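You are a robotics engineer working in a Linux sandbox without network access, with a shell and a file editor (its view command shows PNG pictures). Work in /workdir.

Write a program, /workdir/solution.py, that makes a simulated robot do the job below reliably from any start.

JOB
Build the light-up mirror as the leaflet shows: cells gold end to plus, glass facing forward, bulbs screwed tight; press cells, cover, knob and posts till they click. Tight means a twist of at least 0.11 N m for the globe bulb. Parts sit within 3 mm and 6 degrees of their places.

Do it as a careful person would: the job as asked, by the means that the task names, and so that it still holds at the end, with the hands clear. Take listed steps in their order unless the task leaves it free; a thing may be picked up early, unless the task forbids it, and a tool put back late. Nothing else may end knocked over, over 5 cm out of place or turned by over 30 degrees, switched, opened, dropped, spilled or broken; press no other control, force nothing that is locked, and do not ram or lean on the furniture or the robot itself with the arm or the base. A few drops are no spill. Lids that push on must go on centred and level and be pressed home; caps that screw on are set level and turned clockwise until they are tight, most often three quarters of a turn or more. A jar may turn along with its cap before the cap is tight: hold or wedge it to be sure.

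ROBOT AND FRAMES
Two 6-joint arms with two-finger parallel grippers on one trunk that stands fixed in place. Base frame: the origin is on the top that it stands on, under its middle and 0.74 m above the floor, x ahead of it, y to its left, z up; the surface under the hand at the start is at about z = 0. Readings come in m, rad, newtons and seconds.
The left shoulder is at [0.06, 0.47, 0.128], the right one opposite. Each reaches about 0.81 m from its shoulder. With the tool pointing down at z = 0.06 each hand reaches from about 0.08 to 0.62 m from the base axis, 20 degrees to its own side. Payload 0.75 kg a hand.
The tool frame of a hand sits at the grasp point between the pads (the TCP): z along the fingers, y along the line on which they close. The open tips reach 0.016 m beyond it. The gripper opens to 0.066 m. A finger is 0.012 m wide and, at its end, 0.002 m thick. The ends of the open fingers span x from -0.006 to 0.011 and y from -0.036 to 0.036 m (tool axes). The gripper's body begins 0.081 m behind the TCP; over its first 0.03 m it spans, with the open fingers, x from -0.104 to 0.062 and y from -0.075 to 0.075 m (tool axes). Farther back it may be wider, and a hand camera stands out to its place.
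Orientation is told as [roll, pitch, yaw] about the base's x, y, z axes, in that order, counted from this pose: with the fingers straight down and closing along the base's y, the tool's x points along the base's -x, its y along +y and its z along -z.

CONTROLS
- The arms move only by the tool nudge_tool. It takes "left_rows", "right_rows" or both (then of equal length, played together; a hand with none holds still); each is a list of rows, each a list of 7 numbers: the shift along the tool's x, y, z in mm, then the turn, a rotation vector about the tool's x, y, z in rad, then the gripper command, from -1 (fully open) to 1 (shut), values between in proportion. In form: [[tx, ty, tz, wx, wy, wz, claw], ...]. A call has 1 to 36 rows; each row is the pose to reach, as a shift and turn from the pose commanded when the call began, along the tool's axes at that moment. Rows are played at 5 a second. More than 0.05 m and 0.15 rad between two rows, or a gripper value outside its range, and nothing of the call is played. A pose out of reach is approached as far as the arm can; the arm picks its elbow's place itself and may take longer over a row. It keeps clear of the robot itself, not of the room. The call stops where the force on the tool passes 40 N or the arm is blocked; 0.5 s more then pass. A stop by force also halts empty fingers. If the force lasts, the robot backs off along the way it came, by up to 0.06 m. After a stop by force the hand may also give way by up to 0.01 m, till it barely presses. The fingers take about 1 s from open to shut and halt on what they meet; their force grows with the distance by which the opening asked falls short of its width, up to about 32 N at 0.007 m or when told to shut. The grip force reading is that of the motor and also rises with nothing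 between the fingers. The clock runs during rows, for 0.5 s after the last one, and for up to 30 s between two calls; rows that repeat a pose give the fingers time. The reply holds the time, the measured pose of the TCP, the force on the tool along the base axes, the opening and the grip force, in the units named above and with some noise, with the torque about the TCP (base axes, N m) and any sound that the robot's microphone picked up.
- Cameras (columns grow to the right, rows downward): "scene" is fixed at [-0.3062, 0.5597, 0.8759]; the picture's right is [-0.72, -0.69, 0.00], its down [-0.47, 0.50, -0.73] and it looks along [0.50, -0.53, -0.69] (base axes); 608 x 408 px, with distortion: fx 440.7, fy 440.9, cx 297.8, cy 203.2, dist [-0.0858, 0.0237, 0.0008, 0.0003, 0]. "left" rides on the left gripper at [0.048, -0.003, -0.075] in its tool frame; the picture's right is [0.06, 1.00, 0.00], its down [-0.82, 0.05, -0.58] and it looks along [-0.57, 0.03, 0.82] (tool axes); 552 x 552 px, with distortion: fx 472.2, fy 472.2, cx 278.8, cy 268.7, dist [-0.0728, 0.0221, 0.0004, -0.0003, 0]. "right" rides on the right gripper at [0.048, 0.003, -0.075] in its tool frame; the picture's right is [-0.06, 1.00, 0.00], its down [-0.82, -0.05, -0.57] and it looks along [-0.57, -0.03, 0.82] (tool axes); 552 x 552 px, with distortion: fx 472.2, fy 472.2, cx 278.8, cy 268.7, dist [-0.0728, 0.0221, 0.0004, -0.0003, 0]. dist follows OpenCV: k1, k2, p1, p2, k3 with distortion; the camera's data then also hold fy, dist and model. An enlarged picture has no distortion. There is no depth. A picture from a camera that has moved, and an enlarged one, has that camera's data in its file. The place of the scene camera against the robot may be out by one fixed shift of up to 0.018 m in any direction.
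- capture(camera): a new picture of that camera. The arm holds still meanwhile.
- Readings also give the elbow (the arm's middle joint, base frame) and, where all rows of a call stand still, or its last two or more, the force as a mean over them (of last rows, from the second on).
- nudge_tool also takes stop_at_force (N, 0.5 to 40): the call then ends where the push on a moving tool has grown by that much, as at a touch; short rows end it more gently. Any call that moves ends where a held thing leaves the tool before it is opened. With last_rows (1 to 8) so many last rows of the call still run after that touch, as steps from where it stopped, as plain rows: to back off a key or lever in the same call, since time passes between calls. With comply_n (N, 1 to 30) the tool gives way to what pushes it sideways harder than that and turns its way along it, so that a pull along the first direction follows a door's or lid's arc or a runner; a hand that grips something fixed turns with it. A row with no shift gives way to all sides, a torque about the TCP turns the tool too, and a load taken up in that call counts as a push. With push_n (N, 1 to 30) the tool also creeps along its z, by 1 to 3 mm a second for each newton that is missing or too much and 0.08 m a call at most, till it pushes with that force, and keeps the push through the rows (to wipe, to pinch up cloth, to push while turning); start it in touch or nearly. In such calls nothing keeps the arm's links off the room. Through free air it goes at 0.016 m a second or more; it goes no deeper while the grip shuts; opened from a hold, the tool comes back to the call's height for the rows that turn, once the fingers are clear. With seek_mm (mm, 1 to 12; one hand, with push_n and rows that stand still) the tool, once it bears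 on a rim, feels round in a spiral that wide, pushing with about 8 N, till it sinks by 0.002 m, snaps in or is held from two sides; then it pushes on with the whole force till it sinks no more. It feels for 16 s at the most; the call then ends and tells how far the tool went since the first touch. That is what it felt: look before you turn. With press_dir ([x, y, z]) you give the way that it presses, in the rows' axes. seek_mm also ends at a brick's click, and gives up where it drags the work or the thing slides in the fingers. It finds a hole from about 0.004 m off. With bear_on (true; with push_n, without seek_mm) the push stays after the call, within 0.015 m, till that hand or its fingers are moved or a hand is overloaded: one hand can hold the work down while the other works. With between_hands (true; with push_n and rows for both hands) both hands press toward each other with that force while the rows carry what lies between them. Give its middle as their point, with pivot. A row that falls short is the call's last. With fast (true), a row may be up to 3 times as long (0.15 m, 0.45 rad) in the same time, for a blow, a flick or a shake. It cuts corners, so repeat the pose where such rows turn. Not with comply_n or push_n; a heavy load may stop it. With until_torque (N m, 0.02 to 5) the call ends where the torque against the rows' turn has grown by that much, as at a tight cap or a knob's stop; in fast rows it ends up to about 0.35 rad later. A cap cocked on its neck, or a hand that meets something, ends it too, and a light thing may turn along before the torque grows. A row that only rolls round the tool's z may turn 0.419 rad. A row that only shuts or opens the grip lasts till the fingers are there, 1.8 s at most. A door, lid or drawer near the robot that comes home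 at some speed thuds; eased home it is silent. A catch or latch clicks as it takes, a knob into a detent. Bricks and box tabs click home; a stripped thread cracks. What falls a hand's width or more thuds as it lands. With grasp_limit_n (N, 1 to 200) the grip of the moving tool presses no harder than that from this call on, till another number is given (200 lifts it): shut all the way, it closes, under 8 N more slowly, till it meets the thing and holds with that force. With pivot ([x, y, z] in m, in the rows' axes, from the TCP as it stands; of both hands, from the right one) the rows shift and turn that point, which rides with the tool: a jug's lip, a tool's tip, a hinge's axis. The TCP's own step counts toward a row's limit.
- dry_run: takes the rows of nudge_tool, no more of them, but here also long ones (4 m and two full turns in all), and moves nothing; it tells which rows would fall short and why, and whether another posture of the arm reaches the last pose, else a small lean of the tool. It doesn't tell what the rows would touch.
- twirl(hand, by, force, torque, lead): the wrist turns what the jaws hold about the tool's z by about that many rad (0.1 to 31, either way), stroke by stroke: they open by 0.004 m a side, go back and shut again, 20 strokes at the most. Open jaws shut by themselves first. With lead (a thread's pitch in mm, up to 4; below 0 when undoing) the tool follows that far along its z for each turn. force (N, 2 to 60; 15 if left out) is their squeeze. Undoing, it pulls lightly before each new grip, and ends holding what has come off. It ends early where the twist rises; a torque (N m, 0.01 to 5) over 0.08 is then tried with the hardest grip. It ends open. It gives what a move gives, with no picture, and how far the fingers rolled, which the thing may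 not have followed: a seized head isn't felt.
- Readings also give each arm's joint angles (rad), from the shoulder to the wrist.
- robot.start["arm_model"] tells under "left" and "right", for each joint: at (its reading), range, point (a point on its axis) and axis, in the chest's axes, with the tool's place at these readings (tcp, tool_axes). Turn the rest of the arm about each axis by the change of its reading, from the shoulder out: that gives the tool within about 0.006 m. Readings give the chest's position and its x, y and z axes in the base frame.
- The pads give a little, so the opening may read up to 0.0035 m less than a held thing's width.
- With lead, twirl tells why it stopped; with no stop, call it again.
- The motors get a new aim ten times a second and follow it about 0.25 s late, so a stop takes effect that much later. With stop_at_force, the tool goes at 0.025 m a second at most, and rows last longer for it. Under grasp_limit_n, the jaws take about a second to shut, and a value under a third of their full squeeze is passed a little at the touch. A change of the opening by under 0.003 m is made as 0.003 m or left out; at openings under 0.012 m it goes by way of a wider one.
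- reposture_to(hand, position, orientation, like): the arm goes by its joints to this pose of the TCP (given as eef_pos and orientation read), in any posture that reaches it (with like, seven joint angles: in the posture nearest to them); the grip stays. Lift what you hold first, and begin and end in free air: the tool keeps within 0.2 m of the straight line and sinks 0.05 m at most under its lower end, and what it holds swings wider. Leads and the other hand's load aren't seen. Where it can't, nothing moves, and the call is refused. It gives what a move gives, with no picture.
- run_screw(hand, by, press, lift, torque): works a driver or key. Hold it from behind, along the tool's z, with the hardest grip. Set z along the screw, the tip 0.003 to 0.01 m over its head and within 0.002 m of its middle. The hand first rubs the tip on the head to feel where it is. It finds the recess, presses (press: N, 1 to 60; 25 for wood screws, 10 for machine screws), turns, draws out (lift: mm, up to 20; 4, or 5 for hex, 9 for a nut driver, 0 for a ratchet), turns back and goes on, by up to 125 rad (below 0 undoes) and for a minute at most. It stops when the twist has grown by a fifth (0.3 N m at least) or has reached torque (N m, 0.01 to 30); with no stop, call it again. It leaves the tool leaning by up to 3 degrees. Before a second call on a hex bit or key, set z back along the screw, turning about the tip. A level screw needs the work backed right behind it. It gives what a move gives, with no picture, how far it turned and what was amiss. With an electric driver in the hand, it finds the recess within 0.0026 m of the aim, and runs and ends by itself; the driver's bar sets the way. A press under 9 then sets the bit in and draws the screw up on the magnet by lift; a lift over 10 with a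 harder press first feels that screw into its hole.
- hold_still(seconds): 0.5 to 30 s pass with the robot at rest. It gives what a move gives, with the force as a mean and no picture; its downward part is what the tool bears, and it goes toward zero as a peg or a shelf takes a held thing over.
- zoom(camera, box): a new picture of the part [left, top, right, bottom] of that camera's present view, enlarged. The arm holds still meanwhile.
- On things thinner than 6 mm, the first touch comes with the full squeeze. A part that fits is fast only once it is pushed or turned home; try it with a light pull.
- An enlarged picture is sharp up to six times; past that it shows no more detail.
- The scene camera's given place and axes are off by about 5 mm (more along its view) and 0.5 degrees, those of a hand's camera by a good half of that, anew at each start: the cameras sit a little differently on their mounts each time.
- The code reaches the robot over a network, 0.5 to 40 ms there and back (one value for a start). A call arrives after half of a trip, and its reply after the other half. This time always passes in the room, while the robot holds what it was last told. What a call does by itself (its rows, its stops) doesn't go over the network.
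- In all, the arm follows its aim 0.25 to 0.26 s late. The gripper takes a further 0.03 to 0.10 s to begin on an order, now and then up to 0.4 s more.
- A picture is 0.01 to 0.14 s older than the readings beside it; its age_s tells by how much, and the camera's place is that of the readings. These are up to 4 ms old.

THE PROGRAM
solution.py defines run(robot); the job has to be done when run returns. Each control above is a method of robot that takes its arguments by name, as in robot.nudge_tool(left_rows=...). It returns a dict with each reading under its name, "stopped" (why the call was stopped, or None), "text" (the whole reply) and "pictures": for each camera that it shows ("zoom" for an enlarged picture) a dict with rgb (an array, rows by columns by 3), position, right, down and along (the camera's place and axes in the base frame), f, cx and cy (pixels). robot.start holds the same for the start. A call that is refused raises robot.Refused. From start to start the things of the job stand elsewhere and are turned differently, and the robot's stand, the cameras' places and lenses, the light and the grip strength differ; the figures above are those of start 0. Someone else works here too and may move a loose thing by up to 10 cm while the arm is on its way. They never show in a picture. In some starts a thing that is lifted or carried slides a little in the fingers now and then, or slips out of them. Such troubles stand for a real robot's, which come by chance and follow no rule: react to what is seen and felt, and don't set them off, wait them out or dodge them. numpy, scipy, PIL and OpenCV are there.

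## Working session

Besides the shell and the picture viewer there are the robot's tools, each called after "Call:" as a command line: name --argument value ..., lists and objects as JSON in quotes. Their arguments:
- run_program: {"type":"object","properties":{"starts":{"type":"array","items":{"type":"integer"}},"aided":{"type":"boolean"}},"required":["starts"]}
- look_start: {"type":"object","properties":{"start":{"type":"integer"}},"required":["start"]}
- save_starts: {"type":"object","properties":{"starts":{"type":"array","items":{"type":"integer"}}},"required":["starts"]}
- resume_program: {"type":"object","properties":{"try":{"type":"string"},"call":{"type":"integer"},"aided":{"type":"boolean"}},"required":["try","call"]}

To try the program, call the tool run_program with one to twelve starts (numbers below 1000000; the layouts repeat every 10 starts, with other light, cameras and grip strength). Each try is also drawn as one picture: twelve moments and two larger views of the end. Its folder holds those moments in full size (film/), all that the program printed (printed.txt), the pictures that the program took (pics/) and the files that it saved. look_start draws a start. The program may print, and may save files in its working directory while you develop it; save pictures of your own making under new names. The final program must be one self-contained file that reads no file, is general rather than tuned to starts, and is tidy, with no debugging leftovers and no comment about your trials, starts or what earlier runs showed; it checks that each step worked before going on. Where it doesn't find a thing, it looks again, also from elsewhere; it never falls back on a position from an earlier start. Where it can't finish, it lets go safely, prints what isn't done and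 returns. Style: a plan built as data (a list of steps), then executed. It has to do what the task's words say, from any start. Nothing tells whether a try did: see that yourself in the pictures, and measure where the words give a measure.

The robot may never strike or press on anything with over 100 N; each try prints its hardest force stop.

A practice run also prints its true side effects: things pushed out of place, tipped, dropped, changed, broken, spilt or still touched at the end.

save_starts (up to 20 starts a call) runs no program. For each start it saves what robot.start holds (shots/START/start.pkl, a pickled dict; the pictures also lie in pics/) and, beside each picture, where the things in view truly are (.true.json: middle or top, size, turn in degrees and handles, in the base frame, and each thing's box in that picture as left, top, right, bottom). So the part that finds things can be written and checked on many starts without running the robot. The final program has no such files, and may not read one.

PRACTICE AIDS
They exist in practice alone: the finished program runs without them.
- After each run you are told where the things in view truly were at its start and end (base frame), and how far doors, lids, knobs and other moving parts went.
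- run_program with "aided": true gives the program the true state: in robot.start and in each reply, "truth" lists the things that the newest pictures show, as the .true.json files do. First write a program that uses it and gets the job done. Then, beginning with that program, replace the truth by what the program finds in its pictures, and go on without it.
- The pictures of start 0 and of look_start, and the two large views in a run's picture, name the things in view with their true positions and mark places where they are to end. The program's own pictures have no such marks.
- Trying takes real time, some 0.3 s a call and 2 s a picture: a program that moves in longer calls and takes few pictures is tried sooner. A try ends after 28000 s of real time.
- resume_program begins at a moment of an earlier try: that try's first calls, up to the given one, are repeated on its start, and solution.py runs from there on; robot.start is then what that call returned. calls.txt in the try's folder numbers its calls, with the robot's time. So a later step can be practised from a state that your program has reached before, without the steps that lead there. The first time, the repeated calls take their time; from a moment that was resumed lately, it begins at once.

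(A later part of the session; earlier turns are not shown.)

Call:
run_program --starts '[154,155,156,157,158,159,160,161,162,163]'

```text
start 154: the program ran to its end; ended at 1934 s after 1035 calls; force stops 0; side effects: none; picture: runs/053_start154/film.png
truly, at the start (base frame, m): mirror panel middle [0.146, 0.301, 0.066], turned -4.0 degrees; bulb rail middle [0.137, 0.177, 0.04], turned -4.0 degrees; round magnifier middle [0.141, 0.239, 0.055], turned -4.0 degrees; blue cell middle [0.169, -0.218, 0.031], turned -95.0 degrees; blue cell middle [0.162, -0.303, 0.031], turned -95.0 degrees; battery cover middle [0.094, -0.219, 0.033], turned -95.0 degrees; dimmer knob middle [0.087, -0.309, 0.031], turned -95.0 degrees; grooved post middle [0.057, 0.245, 0.084], turned -94.0 degrees; grooved post middle [0.226, 0.233, 0.084], turned -94.0 degrees; globe bulb middle [0.227, -0.225, 0.035], turned -95.0 degrees; globe bulb middle [0.22, -0.305, 0.035], turned -95.0 degrees; globe bulb middle [0.287, -0.23, 0.035], turned -95.0 degrees; globe bulb middle [0.28, -0.31, 0.035], turned -95.0 degrees; bulb holder middle [0.179, -0.262, 0.014], turned -95.0 degrees; frame holder middle [0.141, 0.239, 0.012], turned -94.0 degrees; mirror leaflet middle [0.435, -0.001, 0.133], turned -90.0 degrees
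truly, at the end (base frame, m): mirror panel middle [0.22, -0.001, 0.09], turned -90.0 degrees; bulb rail middle [0.221, -0.001, 0.166], turned -91.0 degrees; round magnifier middle [0.145, -0.093, 0.055], turned -90.0 degrees; battery cover middle [0.151, 0.062, 0.035], turned -90.0 degrees; dimmer knob middle [0.145, -0.03, 0.039], turned -90.0 degrees; grooved post middle [0.221, 0.099, 0.084], turned -90.0 degrees; grooved post middle [0.22, -0.101, 0.084], turned -90.0 degrees; globe bulb middle [0.222, 0.092, 0.194], turned -91.0 degrees; globe bulb middle [0.221, 0.03, 0.194], turned -90.0 degrees; globe bulb middle [0.22, -0.032, 0.194], turned -90.0 degrees; globe bulb middle [0.22, -0.094, 0.194], turned -148.0 degrees; bulb holder middle [0.176, -0.265, 0.014], turned -96.0 degrees; frame holder middle [0.141, 0.24, 0.012], turned -94.0 degrees
the mirror is built

start 155: the program ran to its end; ended at 1952 s after 1056 calls; force stops 0; side effects: none; picture: runs/053_start155/film.png
truly, at the start (base frame, m): mirror panel middle [0.155, 0.338, 0.066], turned 16.0 degrees; bulb rail middle [0.189, 0.219, 0.04], turned 16.0 degrees; round magnifier middle [0.172, 0.278, 0.055], turned 16.0 degrees; blue cell middle [0.16, -0.224, 0.031], turned -86.0 degrees; blue cell middle [0.167, -0.31, 0.031], turned -86.0 degrees; battery cover middle [0.086, -0.238, 0.033], turned -86.0 degrees; dimmer knob middle [0.093, -0.327, 0.031], turned -86.0 degrees; grooved post middle [0.09, 0.255, 0.084], turned -74.0 degrees; grooved post middle [0.254, 0.302, 0.084], turned -74.0 degrees; globe bulb middle [0.219, -0.222, 0.035], turned -86.0 degrees; globe bulb middle [0.225, -0.302, 0.035], turned -86.0 degrees; globe bulb middle [0.278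, -0.218, 0.035], turned -86.0 degrees; globe bulb middle [0.285, -0.298, 0.035], turned -86.0 degrees; frame holder middle [0.172, 0.278, 0.012], turned -74.0 degrees; bulb holder middle [0.177, -0.266, 0.014], turned -86.0 degrees
truly, at the end (base frame, m): mirror panel middle [0.22, 0.0, 0.09], turned -90.0 degrees; bulb rail middle [0.221, -0.001, 0.166], turned -91.0 degrees; round magnifier middle [0.147, -0.092, 0.055], turned -90.0 degrees; battery cover middle [0.151, 0.062, 0.035], turned -90.0 degrees; dimmer knob middle [0.146, -0.03, 0.039], turned -89.0 degrees; grooved post middle [0.221, 0.1, 0.084], turned -90.0 degrees; grooved post middle [0.22, -0.1, 0.084], turned -90.0 degrees; globe bulb middle [0.222, 0.092, 0.194], turned -91.0 degrees; globe bulb middle [0.221, 0.03, 0.194], turned -88.0 degrees; globe bulb middle [0.22, -0.032, 0.194], turned -91.0 degrees; globe bulb middle [0.22, -0.094, 0.194], turned -90.0 degrees; frame holder middle [0.171, 0.28, 0.012], turned -74.0 degrees; bulb holder middle [0.172, -0.27, 0.014], turned -87.0 degrees; mirror leaflet middle [0.439, -0.005, 0.133], turned -90.0 degrees
the mirror is built

start 156: the program ran to its end; ended at 1962 s after 1043 calls; force stops 0; side effects: none; picture: runs/053_start156/film.png
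truly, at the start (base frame, m): mirror panel middle [0.147, 0.334, 0.066], turned 20.0 degrees; bulb rail middle [0.189, 0.217, 0.04], turned 20.0 degrees; round magnifier middle [0.168, 0.275, 0.055], turned 20.0 degrees; blue cell middle [0.168, -0.198, 0.031], turned -94.0 degrees; blue cell middle [0.162, -0.284, 0.031], turned -94.0 degrees; battery cover middle [0.093, -0.201, 0.033], turned -94.0 degrees; dimmer knob middle [0.087, -0.29, 0.031], turned -94.0 degrees; grooved post middle [0.088, 0.247, 0.084], turned -70.0 degrees; grooved post middle [0.248, 0.304, 0.084], turned -70.0 degrees; globe bulb middle [0.226, -0.205, 0.035], turned -94.0 degrees; globe bulb middle [0.221, -0.285, 0.035], turned -94.0 degrees; globe bulb middle [0.286, -0.209, 0.035], turned -94.0 degrees; globe bulb middle [0.28, -0.289, 0.035], turned -94.0 degrees; frame holder middle [0.168, 0.275, 0.012], turned -70.0 degrees; bulb holder middle [0.179, -0.242, 0.014], turned -94.0 degrees
truly, at the end (base frame, m): mirror panel middle [0.222, -0.004, 0.09], turned -91.0 degrees; bulb rail middle [0.221, -0.003, 0.166], turned -91.0 degrees; round magnifier middle [0.145, -0.094, 0.055], turned -91.0 degrees; battery cover middle [0.152, 0.06, 0.035], turned -91.0 degrees; dimmer knob middle [0.146, -0.032, 0.039], turned -91.0 degrees; grooved post middle [0.222, 0.097, 0.084], turned -90.0 degrees; grooved post middle [0.22, -0.103, 0.084], turned -91.0 degrees; globe bulb middle [0.223, 0.09, 0.194], turned -92.0 degrees; globe bulb middle [0.222, 0.028, 0.194], turned -90.0 degrees; globe bulb middle [0.221, -0.034, 0.194], turned -106.0 degrees; globe bulb middle [0.22, -0.096, 0.194], turned -90.0 degrees; frame holder middle [0.168, 0.277, 0.012], turned -70.0 degrees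; bulb holder middle [0.173, -0.247, 0.014], turned -95.0 degrees
the mirror is built

start 157: the program ran to its end; ended at 2034 s after 1073 calls; force stops 0; side effects: none; picture: runs/053_start157/film.png
truly, at the start (base frame, m): mirror panel middle [0.17, 0.326, 0.066], turned 4.0 degrees; bulb rail middle [0.18, 0.202, 0.04], turned 4.0 degrees; round magnifier middle [0.175, 0.264, 0.055], turned 4.0 degrees; blue cell middle [0.165, -0.209, 0.031], turned -96.0 degrees; blue cell middle [0.156, -0.295, 0.031], turned -96.0 degrees; battery cover middle [0.09, -0.21, 0.033], turned -96.0 degrees; dimmer knob middle [0.081, -0.299, 0.031], turned -96.0 degrees; grooved post middle [0.09, 0.257, 0.084], turned -86.0 degrees; grooved post middle [0.26, 0.27, 0.084], turned -86.0 degrees; globe bulb middle [0.223, -0.218, 0.035], turned -96.0 degrees; globe bulb middle [0.215, -0.298, 0.035], turned -96.0 degrees; globe bulb middle [0.283, -0.225, 0.035], turned -96.0 degrees; globe bulb middle [0.274, -0.304, 0.035], turned -96.0 degrees; bulb holder middle [0.174, -0.254, 0.014], turned -96.0 degrees; frame holder middle [0.175, 0.264, 0.012], turned -86.0 degrees
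truly, at the end (base frame, m): mirror panel middle [0.219, -0.001, 0.09], turned -90.0 degrees; bulb rail middle [0.22, -0.001, 0.166], turned -90.0 degrees; round magnifier middle [0.145, -0.093, 0.055], turned -90.0 degrees; battery cover middle [0.15, 0.061, 0.035], turned -90.0 degrees; dimmer knob middle [0.145, -0.031, 0.039], turned -90.0 degrees; grooved post middle [0.22, 0.099, 0.084], turned -90.0 degrees; grooved post middle [0.22, -0.101, 0.084], turned -90.0 degrees; globe bulb middle [0.22, 0.092, 0.194], turned -91.0 degrees; globe bulb middle [0.22, 0.03, 0.194], turned -90.0 degrees; globe bulb middle [0.22, -0.032, 0.194], turned 110.0 degrees; globe bulb middle [0.22, -0.094, 0.194], turned -89.0 degrees; frame holder middle [0.174, 0.267, 0.012], turned -85.0 degrees; bulb holder middle [0.173, -0.257, 0.014], turned -97.0 degrees; mirror leaflet middle [0.443, 0.014, 0.133], turned -88.0 degrees
the mirror is built

start 158: the program ran to its end; ended at 1922 s after 1032 calls; force stops 0; side effects: none; picture: runs/053_start158/film.png
truly, at the start (base frame, m): mirror panel middle [0.183, 0.333, 0.066], turned -2.0 degrees; bulb rail middle [0.178, 0.209, 0.04], turned -2.0 degrees; round magnifier middle [0.18, 0.271, 0.055], turned -2.0 degrees; blue cell middle [0.163, -0.231, 0.031], turned -89.0 degrees; blue cell middle [0.165, -0.317, 0.031], turned -89.0 degrees; battery cover middle [0.089, -0.24, 0.033], turned -89.0 degrees; dimmer knob middle [0.091, -0.33, 0.031], turned -89.0 degrees; grooved post middle [0.095, 0.274, 0.084], turned -92.0 degrees; grooved post middle [0.265, 0.268, 0.084], turned -92.0 degrees; globe bulb middle [0.222, -0.232, 0.035], turned -89.0 degrees; globe bulb middle [0.224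, -0.312, 0.035], turned -89.0 degrees; globe bulb middle [0.282, -0.231, 0.035], turned -89.0 degrees; globe bulb middle [0.284, -0.311, 0.035], turned -89.0 degrees; frame holder middle [0.18, 0.271, 0.012], turned -92.0 degrees; bulb holder middle [0.178, -0.273, 0.014], turned -89.0 degrees
truly, at the end (base frame, m): mirror panel middle [0.221, -0.002, 0.09], turned -90.0 degrees; bulb rail middle [0.221, -0.002, 0.166], turned -90.0 degrees; round magnifier middle [0.145, -0.093, 0.055], turned -90.0 degrees; battery cover middle [0.151, 0.061, 0.035], turned -90.0 degrees; dimmer knob middle [0.146, -0.031, 0.039], turned -91.0 degrees; grooved post middle [0.221, 0.099, 0.084], turned -90.0 degrees; grooved post middle [0.22, -0.101, 0.084], turned -90.0 degrees; globe bulb middle [0.221, 0.091, 0.194], turned -91.0 degrees; globe bulb middle [0.221, 0.029, 0.194], turned -90.0 degrees; globe bulb middle [0.221, -0.033, 0.194], turned -90.0 degrees; globe bulb middle [0.22, -0.095, 0.194], turned -90.0 degrees; bulb holder middle [0.176, -0.276, 0.014], turned -89.0 degrees; frame holder middle [0.18, 0.272, 0.012], turned -92.0 degrees; mirror leaflet middle [0.436, 0.007, 0.133], turned -91.0 degrees
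the mirror is built

start 159: the program ran to its end; ended at 1915 s after 1038 calls; force stops 0; side effects: none; picture: runs/053_start159/film.png
truly, at the start (base frame, m): mirror panel middle [0.158, 0.306, 0.066], turned -7.0 degrees; bulb rail middle [0.143, 0.183, 0.04], turned -7.0 degrees; round magnifier middle [0.151, 0.244, 0.055], turned -7.0 degrees; blue cell middle [0.168, -0.224, 0.031], turned -90.0 degrees; blue cell middle [0.168, -0.31, 0.031], turned -90.0 degrees; battery cover middle [0.094, -0.231, 0.033], turned -90.0 degrees; dimmer knob middle [0.093, -0.321, 0.031], turned -90.0 degrees; grooved post middle [0.066, 0.254, 0.084], turned -97.0 degrees; grooved post middle [0.235, 0.234, 0.084], turned -97.0 degrees; globe bulb middle [0.227, -0.227, 0.035], turned -90.0 degrees; globe bulb middle [0.226, -0.307, 0.035], turned -90.0 degrees; globe bulb middle [0.287, -0.228, 0.035], turned -90.0 degrees; globe bulb middle [0.286, -0.308, 0.035], turned -90.0 degrees; bulb holder middle [0.181, -0.267, 0.014], turned -90.0 degrees; frame holder middle [0.151, 0.244, 0.012], turned -97.0 degrees
truly, at the end (base frame, m): mirror panel middle [0.221, -0.002, 0.09], turned -91.0 degrees; bulb rail middle [0.221, -0.002, 0.166], turned -91.0 degrees; round magnifier middle [0.145, -0.093, 0.055], turned -90.0 degrees; battery cover middle [0.151, 0.061, 0.035], turned -90.0 degrees; dimmer knob middle [0.146, -0.031, 0.039], turned -91.0 degrees; grooved post middle [0.221, 0.099, 0.084], turned -90.0 degrees; grooved post middle [0.22, -0.101, 0.084], turned -91.0 degrees; globe bulb middle [0.222, 0.091, 0.194], turned -91.0 degrees; globe bulb middle [0.221, 0.029, 0.194], turned -90.0 degrees; globe bulb middle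 [0.22, -0.033, 0.194], turned -90.0 degrees; globe bulb middle [0.22, -0.095, 0.194], turned -90.0 degrees; bulb holder middle [0.179, -0.269, 0.014], turned -91.0 degrees; frame holder middle [0.15, 0.246, 0.012], turned -97.0 degrees; mirror leaflet middle [0.434, 0.005, 0.133], turned -90.0 degrees
the mirror is built

start 160: the program ran to its end; ended at 2035 s after 1100 calls; force stops 0; side effects: none; picture: runs/053_start160/film.png
truly, at the start (base frame, m): mirror panel middle [0.176, 0.325, 0.066], turned -6.0 degrees; bulb rail middle [0.163, 0.202, 0.04], turned -6.0 degrees; round magnifier middle [0.17, 0.264, 0.055], turned -6.0 degrees; blue cell middle [0.153, -0.197, 0.031], turned -90.0 degrees; blue cell middle [0.153, -0.283, 0.031], turned -90.0 degrees; battery cover middle [0.079, -0.205, 0.033], turned -90.0 degrees; dimmer knob middle [0.079, -0.295, 0.031], turned -90.0 degrees; grooved post middle [0.085, 0.272, 0.084], turned -96.0 degrees; grooved post middle [0.254, 0.255, 0.084], turned -96.0 degrees; globe bulb middle [0.212, -0.2, 0.035], turned -90.0 degrees; globe bulb middle [0.212, -0.28, 0.035], turned -90.0 degrees; globe bulb middle [0.272, -0.2, 0.035], turned -90.0 degrees; globe bulb middle [0.272, -0.28, 0.035], turned -90.0 degrees; bulb holder middle [0.167, -0.24, 0.014], turned -90.0 degrees; frame holder middle [0.17, 0.264, 0.012], turned -96.0 degrees
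truly, at the end (base frame, m): mirror panel middle [0.222, -0.001, 0.09], turned -90.0 degrees; bulb rail middle [0.221, 0.0, 0.166], turned -90.0 degrees; round magnifier middle [0.146, -0.092, 0.055], turned -89.0 degrees; battery cover middle [0.151, 0.062, 0.035], turned -90.0 degrees; dimmer knob middle [0.146, -0.03, 0.039], turned -91.0 degrees; grooved post middle [0.221, 0.1, 0.084], turned -90.0 degrees; grooved post middle [0.221, -0.1, 0.084], turned -90.0 degrees; globe bulb middle [0.222, 0.093, 0.194], turned -90.0 degrees; globe bulb middle [0.221, 0.031, 0.194], turned -90.0 degrees; globe bulb middle [0.221, -0.031, 0.194], turned -90.0 degrees; globe bulb middle [0.22, -0.093, 0.194], turned -90.0 degrees; frame holder middle [0.169, 0.265, 0.012], turned -96.0 degrees; bulb holder middle [0.164, -0.244, 0.014], turned -91.0 degrees; mirror leaflet middle [0.434, 0.016, 0.133], turned -93.0 degrees
the mirror is built

start 161: the program ran to its end; ended at 1935 s after 1043 calls; force stops 0; side effects: none; picture: runs/053_start161/film.png
truly, at the start (base frame, m): mirror panel middle [0.161, 0.341, 0.066], turned 13.0 degrees; bulb rail middle [0.189, 0.22, 0.04], turned 13.0 degrees; round magnifier middle [0.175, 0.28, 0.055], turned 13.0 degrees; blue cell middle [0.158, -0.219, 0.031], turned -92.0 degrees; blue cell middle [0.154, -0.305, 0.031], turned -92.0 degrees; battery cover middle [0.083, -0.223, 0.033], turned -92.0 degrees; dimmer knob middle [0.079, -0.313, 0.031], turned -92.0 degrees; grooved post middle [0.092, 0.261, 0.084], turned -77.0 degrees; grooved post middle [0.258, 0.299, 0.084], turned -77.0 degrees; globe bulb middle [0.216, -0.224, 0.035], turned -92.0 degrees; globe bulb middle [0.213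, -0.304, 0.035], turned -92.0 degrees; globe bulb middle [0.276, -0.227, 0.035], turned -92.0 degrees; globe bulb middle [0.273, -0.307, 0.035], turned -92.0 degrees; frame holder middle [0.175, 0.28, 0.012], turned -77.0 degrees; bulb holder middle [0.169, -0.262, 0.014], turned -92.0 degrees
truly, at the end (base frame, m): mirror panel middle [0.221, -0.002, 0.09], turned -90.0 degrees; bulb rail middle [0.22, -0.001, 0.166], turned -90.0 degrees; round magnifier middle [0.145, -0.093, 0.055], turned -90.0 degrees; battery cover middle [0.151, 0.061, 0.035], turned -90.0 degrees; dimmer knob middle [0.145, -0.031, 0.039], turned -91.0 degrees; grooved post middle [0.221, 0.099, 0.084], turned -90.0 degrees; grooved post middle [0.22, -0.101, 0.084], turned -90.0 degrees; globe bulb middle [0.221, 0.092, 0.194], turned -92.0 degrees; globe bulb middle [0.221, 0.03, 0.194], turned -90.0 degrees; globe bulb middle [0.22, -0.032, 0.194], turned -90.0 degrees; globe bulb middle [0.22, -0.094, 0.194], turned -90.0 degrees; frame holder middle [0.175, 0.281, 0.012], turned -77.0 degrees; bulb holder middle [0.167, -0.266, 0.014], turned -93.0 degrees
the mirror is built

start 162: the program ran to its end; ended at 1980 s after 1059 calls; force stops 0; side effects: none; picture: runs/053_start162/film.png
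truly, at the start (base frame, m): mirror panel middle [0.184, 0.314, 0.066], turned -6.0 degrees; bulb rail middle [0.171, 0.19, 0.04], turned -6.0 degrees; round magnifier middle [0.178, 0.252, 0.055], turned -6.0 degrees; blue cell middle [0.166, -0.229, 0.031], turned -90.0 degrees; blue cell middle [0.165, -0.315, 0.031], turned -90.0 degrees; battery cover middle [0.091, -0.237, 0.033], turned -90.0 degrees; dimmer knob middle [0.091, -0.327, 0.031], turned -90.0 degrees; grooved post middle [0.093, 0.261, 0.084], turned -96.0 degrees; grooved post middle [0.262, 0.243, 0.084], turned -96.0 degrees; globe bulb middle [0.224, -0.233, 0.035], turned -90.0 degrees; globe bulb middle [0.224, -0.313, 0.035], turned -90.0 degrees; globe bulb middle [0.284, -0.233, 0.035], turned -90.0 degrees; globe bulb middle [0.284, -0.313, 0.035], turned -90.0 degrees; bulb holder middle [0.179, -0.272, 0.014], turned -90.0 degrees; frame holder middle [0.178, 0.252, 0.012], turned -96.0 degrees
truly, at the end (base frame, m): mirror panel middle [0.22, -0.002, 0.09], turned -90.0 degrees; bulb rail middle [0.22, -0.002, 0.166], turned -90.0 degrees; round magnifier middle [0.145, -0.093, 0.055], turned -90.0 degrees; battery cover middle [0.15, 0.061, 0.035], turned -90.0 degrees; dimmer knob middle [0.145, -0.031, 0.039], turned -90.0 degrees; grooved post middle [0.22, 0.099, 0.084], turned -90.0 degrees; grooved post middle [0.22, -0.101, 0.084], turned -90.0 degrees; globe bulb middle [0.221, 0.091, 0.194], turned -90.0 degrees; globe bulb middle [0.22, 0.029, 0.194], turned -89.0 degrees; globe bulb middle [0.22, -0.033, 0.194], turned 91.0 degrees; globe bulb middle [0.22, -0.095, 0.194], turned -90.0 degrees; bulb holder middle [0.177, -0.274, 0.014], turned -91.0 degrees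; frame holder middle [0.177, 0.253, 0.012], turned -96.0 degrees
the mirror is built

start 163: the program ran to its end; ended at 1917 s after 1022 calls; force stops 0; side effects: none; picture: runs/053_start163/film.png
truly, at the start (base frame, m): mirror panel middle [0.147, 0.311, 0.066], turned 2.0 degrees; bulb rail middle [0.15, 0.187, 0.04], turned 2.0 degrees; round magnifier middle [0.149, 0.249, 0.055], turned 2.0 degrees; blue cell middle [0.163, -0.211, 0.031], turned -96.0 degrees; blue cell middle [0.154, -0.297, 0.031], turned -96.0 degrees; battery cover middle [0.088, -0.212, 0.033], turned -96.0 degrees; dimmer knob middle [0.079, -0.301, 0.031], turned -96.0 degrees; grooved post middle [0.064, 0.246, 0.084], turned -88.0 degrees; grooved post middle [0.234, 0.251, 0.084], turned -88.0 degrees; globe bulb middle [0.221, -0.22, 0.035], turned -96.0 degrees; globe bulb middle [0.212, -0.3, 0.035], turned -96.0 degrees; globe bulb middle [0.28, -0.226, 0.035], turned -96.0 degrees; globe bulb middle [0.272, -0.306, 0.035], turned -96.0 degrees; bulb holder middle [0.172, -0.255, 0.014], turned -96.0 degrees; frame holder middle [0.149, 0.249, 0.012], turned -88.0 degrees
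truly, at the end (base frame, m): mirror panel middle [0.221, -0.001, 0.09], turned -90.0 degrees; bulb rail middle [0.221, 0.0, 0.166], turned -90.0 degrees; round magnifier middle [0.146, -0.092, 0.055], turned -91.0 degrees; battery cover middle [0.151, 0.062, 0.035], turned -90.0 degrees; dimmer knob middle [0.146, -0.03, 0.039], turned -90.0 degrees; grooved post middle [0.221, 0.1, 0.084], turned -90.0 degrees; grooved post middle [0.221, -0.1, 0.084], turned -90.0 degrees; globe bulb middle [0.222, 0.093, 0.194], turned -90.0 degrees; globe bulb middle [0.222, 0.031, 0.194], turned -90.0 degrees; globe bulb middle [0.221, -0.031, 0.194], turned -89.0 degrees; globe bulb middle [0.221, -0.093, 0.194], turned -89.0 degrees; bulb holder middle [0.17, -0.258, 0.014], turned -96.0 degrees; frame holder middle [0.148, 0.251, 0.012], turned -88.0 degrees
the mirror is built
```

View /workdir/runs/053_start157/film.png

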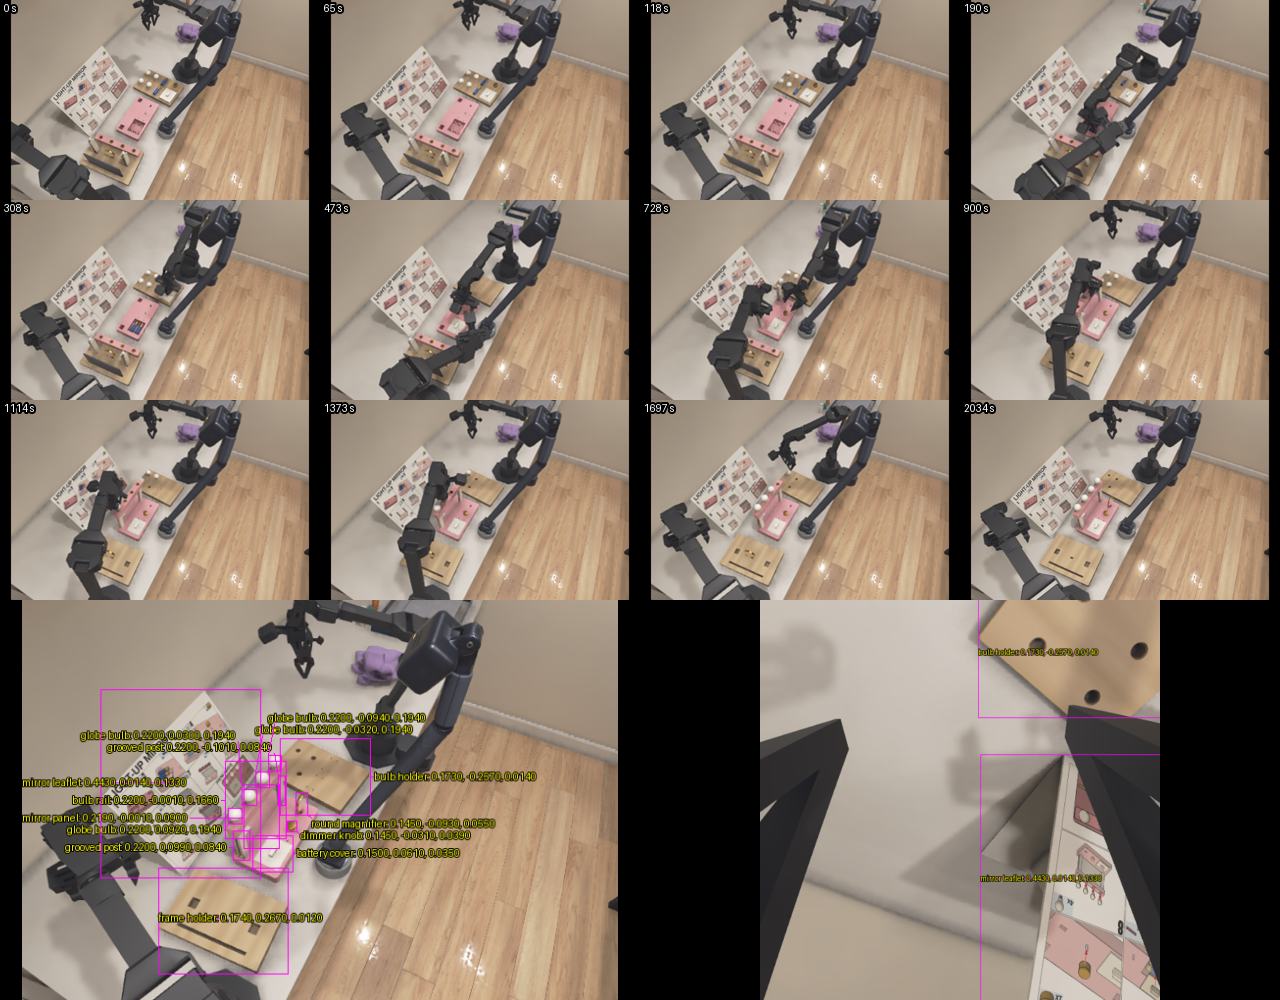

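```bash
cd /workdir; cmp solution.py runs/053_start157/solution.py && echo same; grep -n "open(\|pickle\|truth\|note(\|DBG" solution.py; head -20 solution.py; cat runs/053_start*/printed.txt | sort | uniq -c
```

```text
same
"""Builds the light-up mirror with two arms.

One Kalman filter holds the errors of arms and cameras and the place of every part. It is corrected
by fitting the parts' outlines to pictures. The job is a list of steps (PLAN); for each, one hand
fetches and fits the part while the other hand's camera watches. Lengths are in mm, angles in rad.
"""
from collections import defaultdict
from contextlib import suppress
from dataclasses import dataclass
from functools import cached_property, partial
from itertools import chain, islice, product
from operator import itemgetter
from types import SimpleNamespace

import cv2
import numpy as np
from scipy.spatial import ConvexHull
from scipy.spatial.distance import cdist

DEG = np.pi / 180
     10 the mirror is built
```

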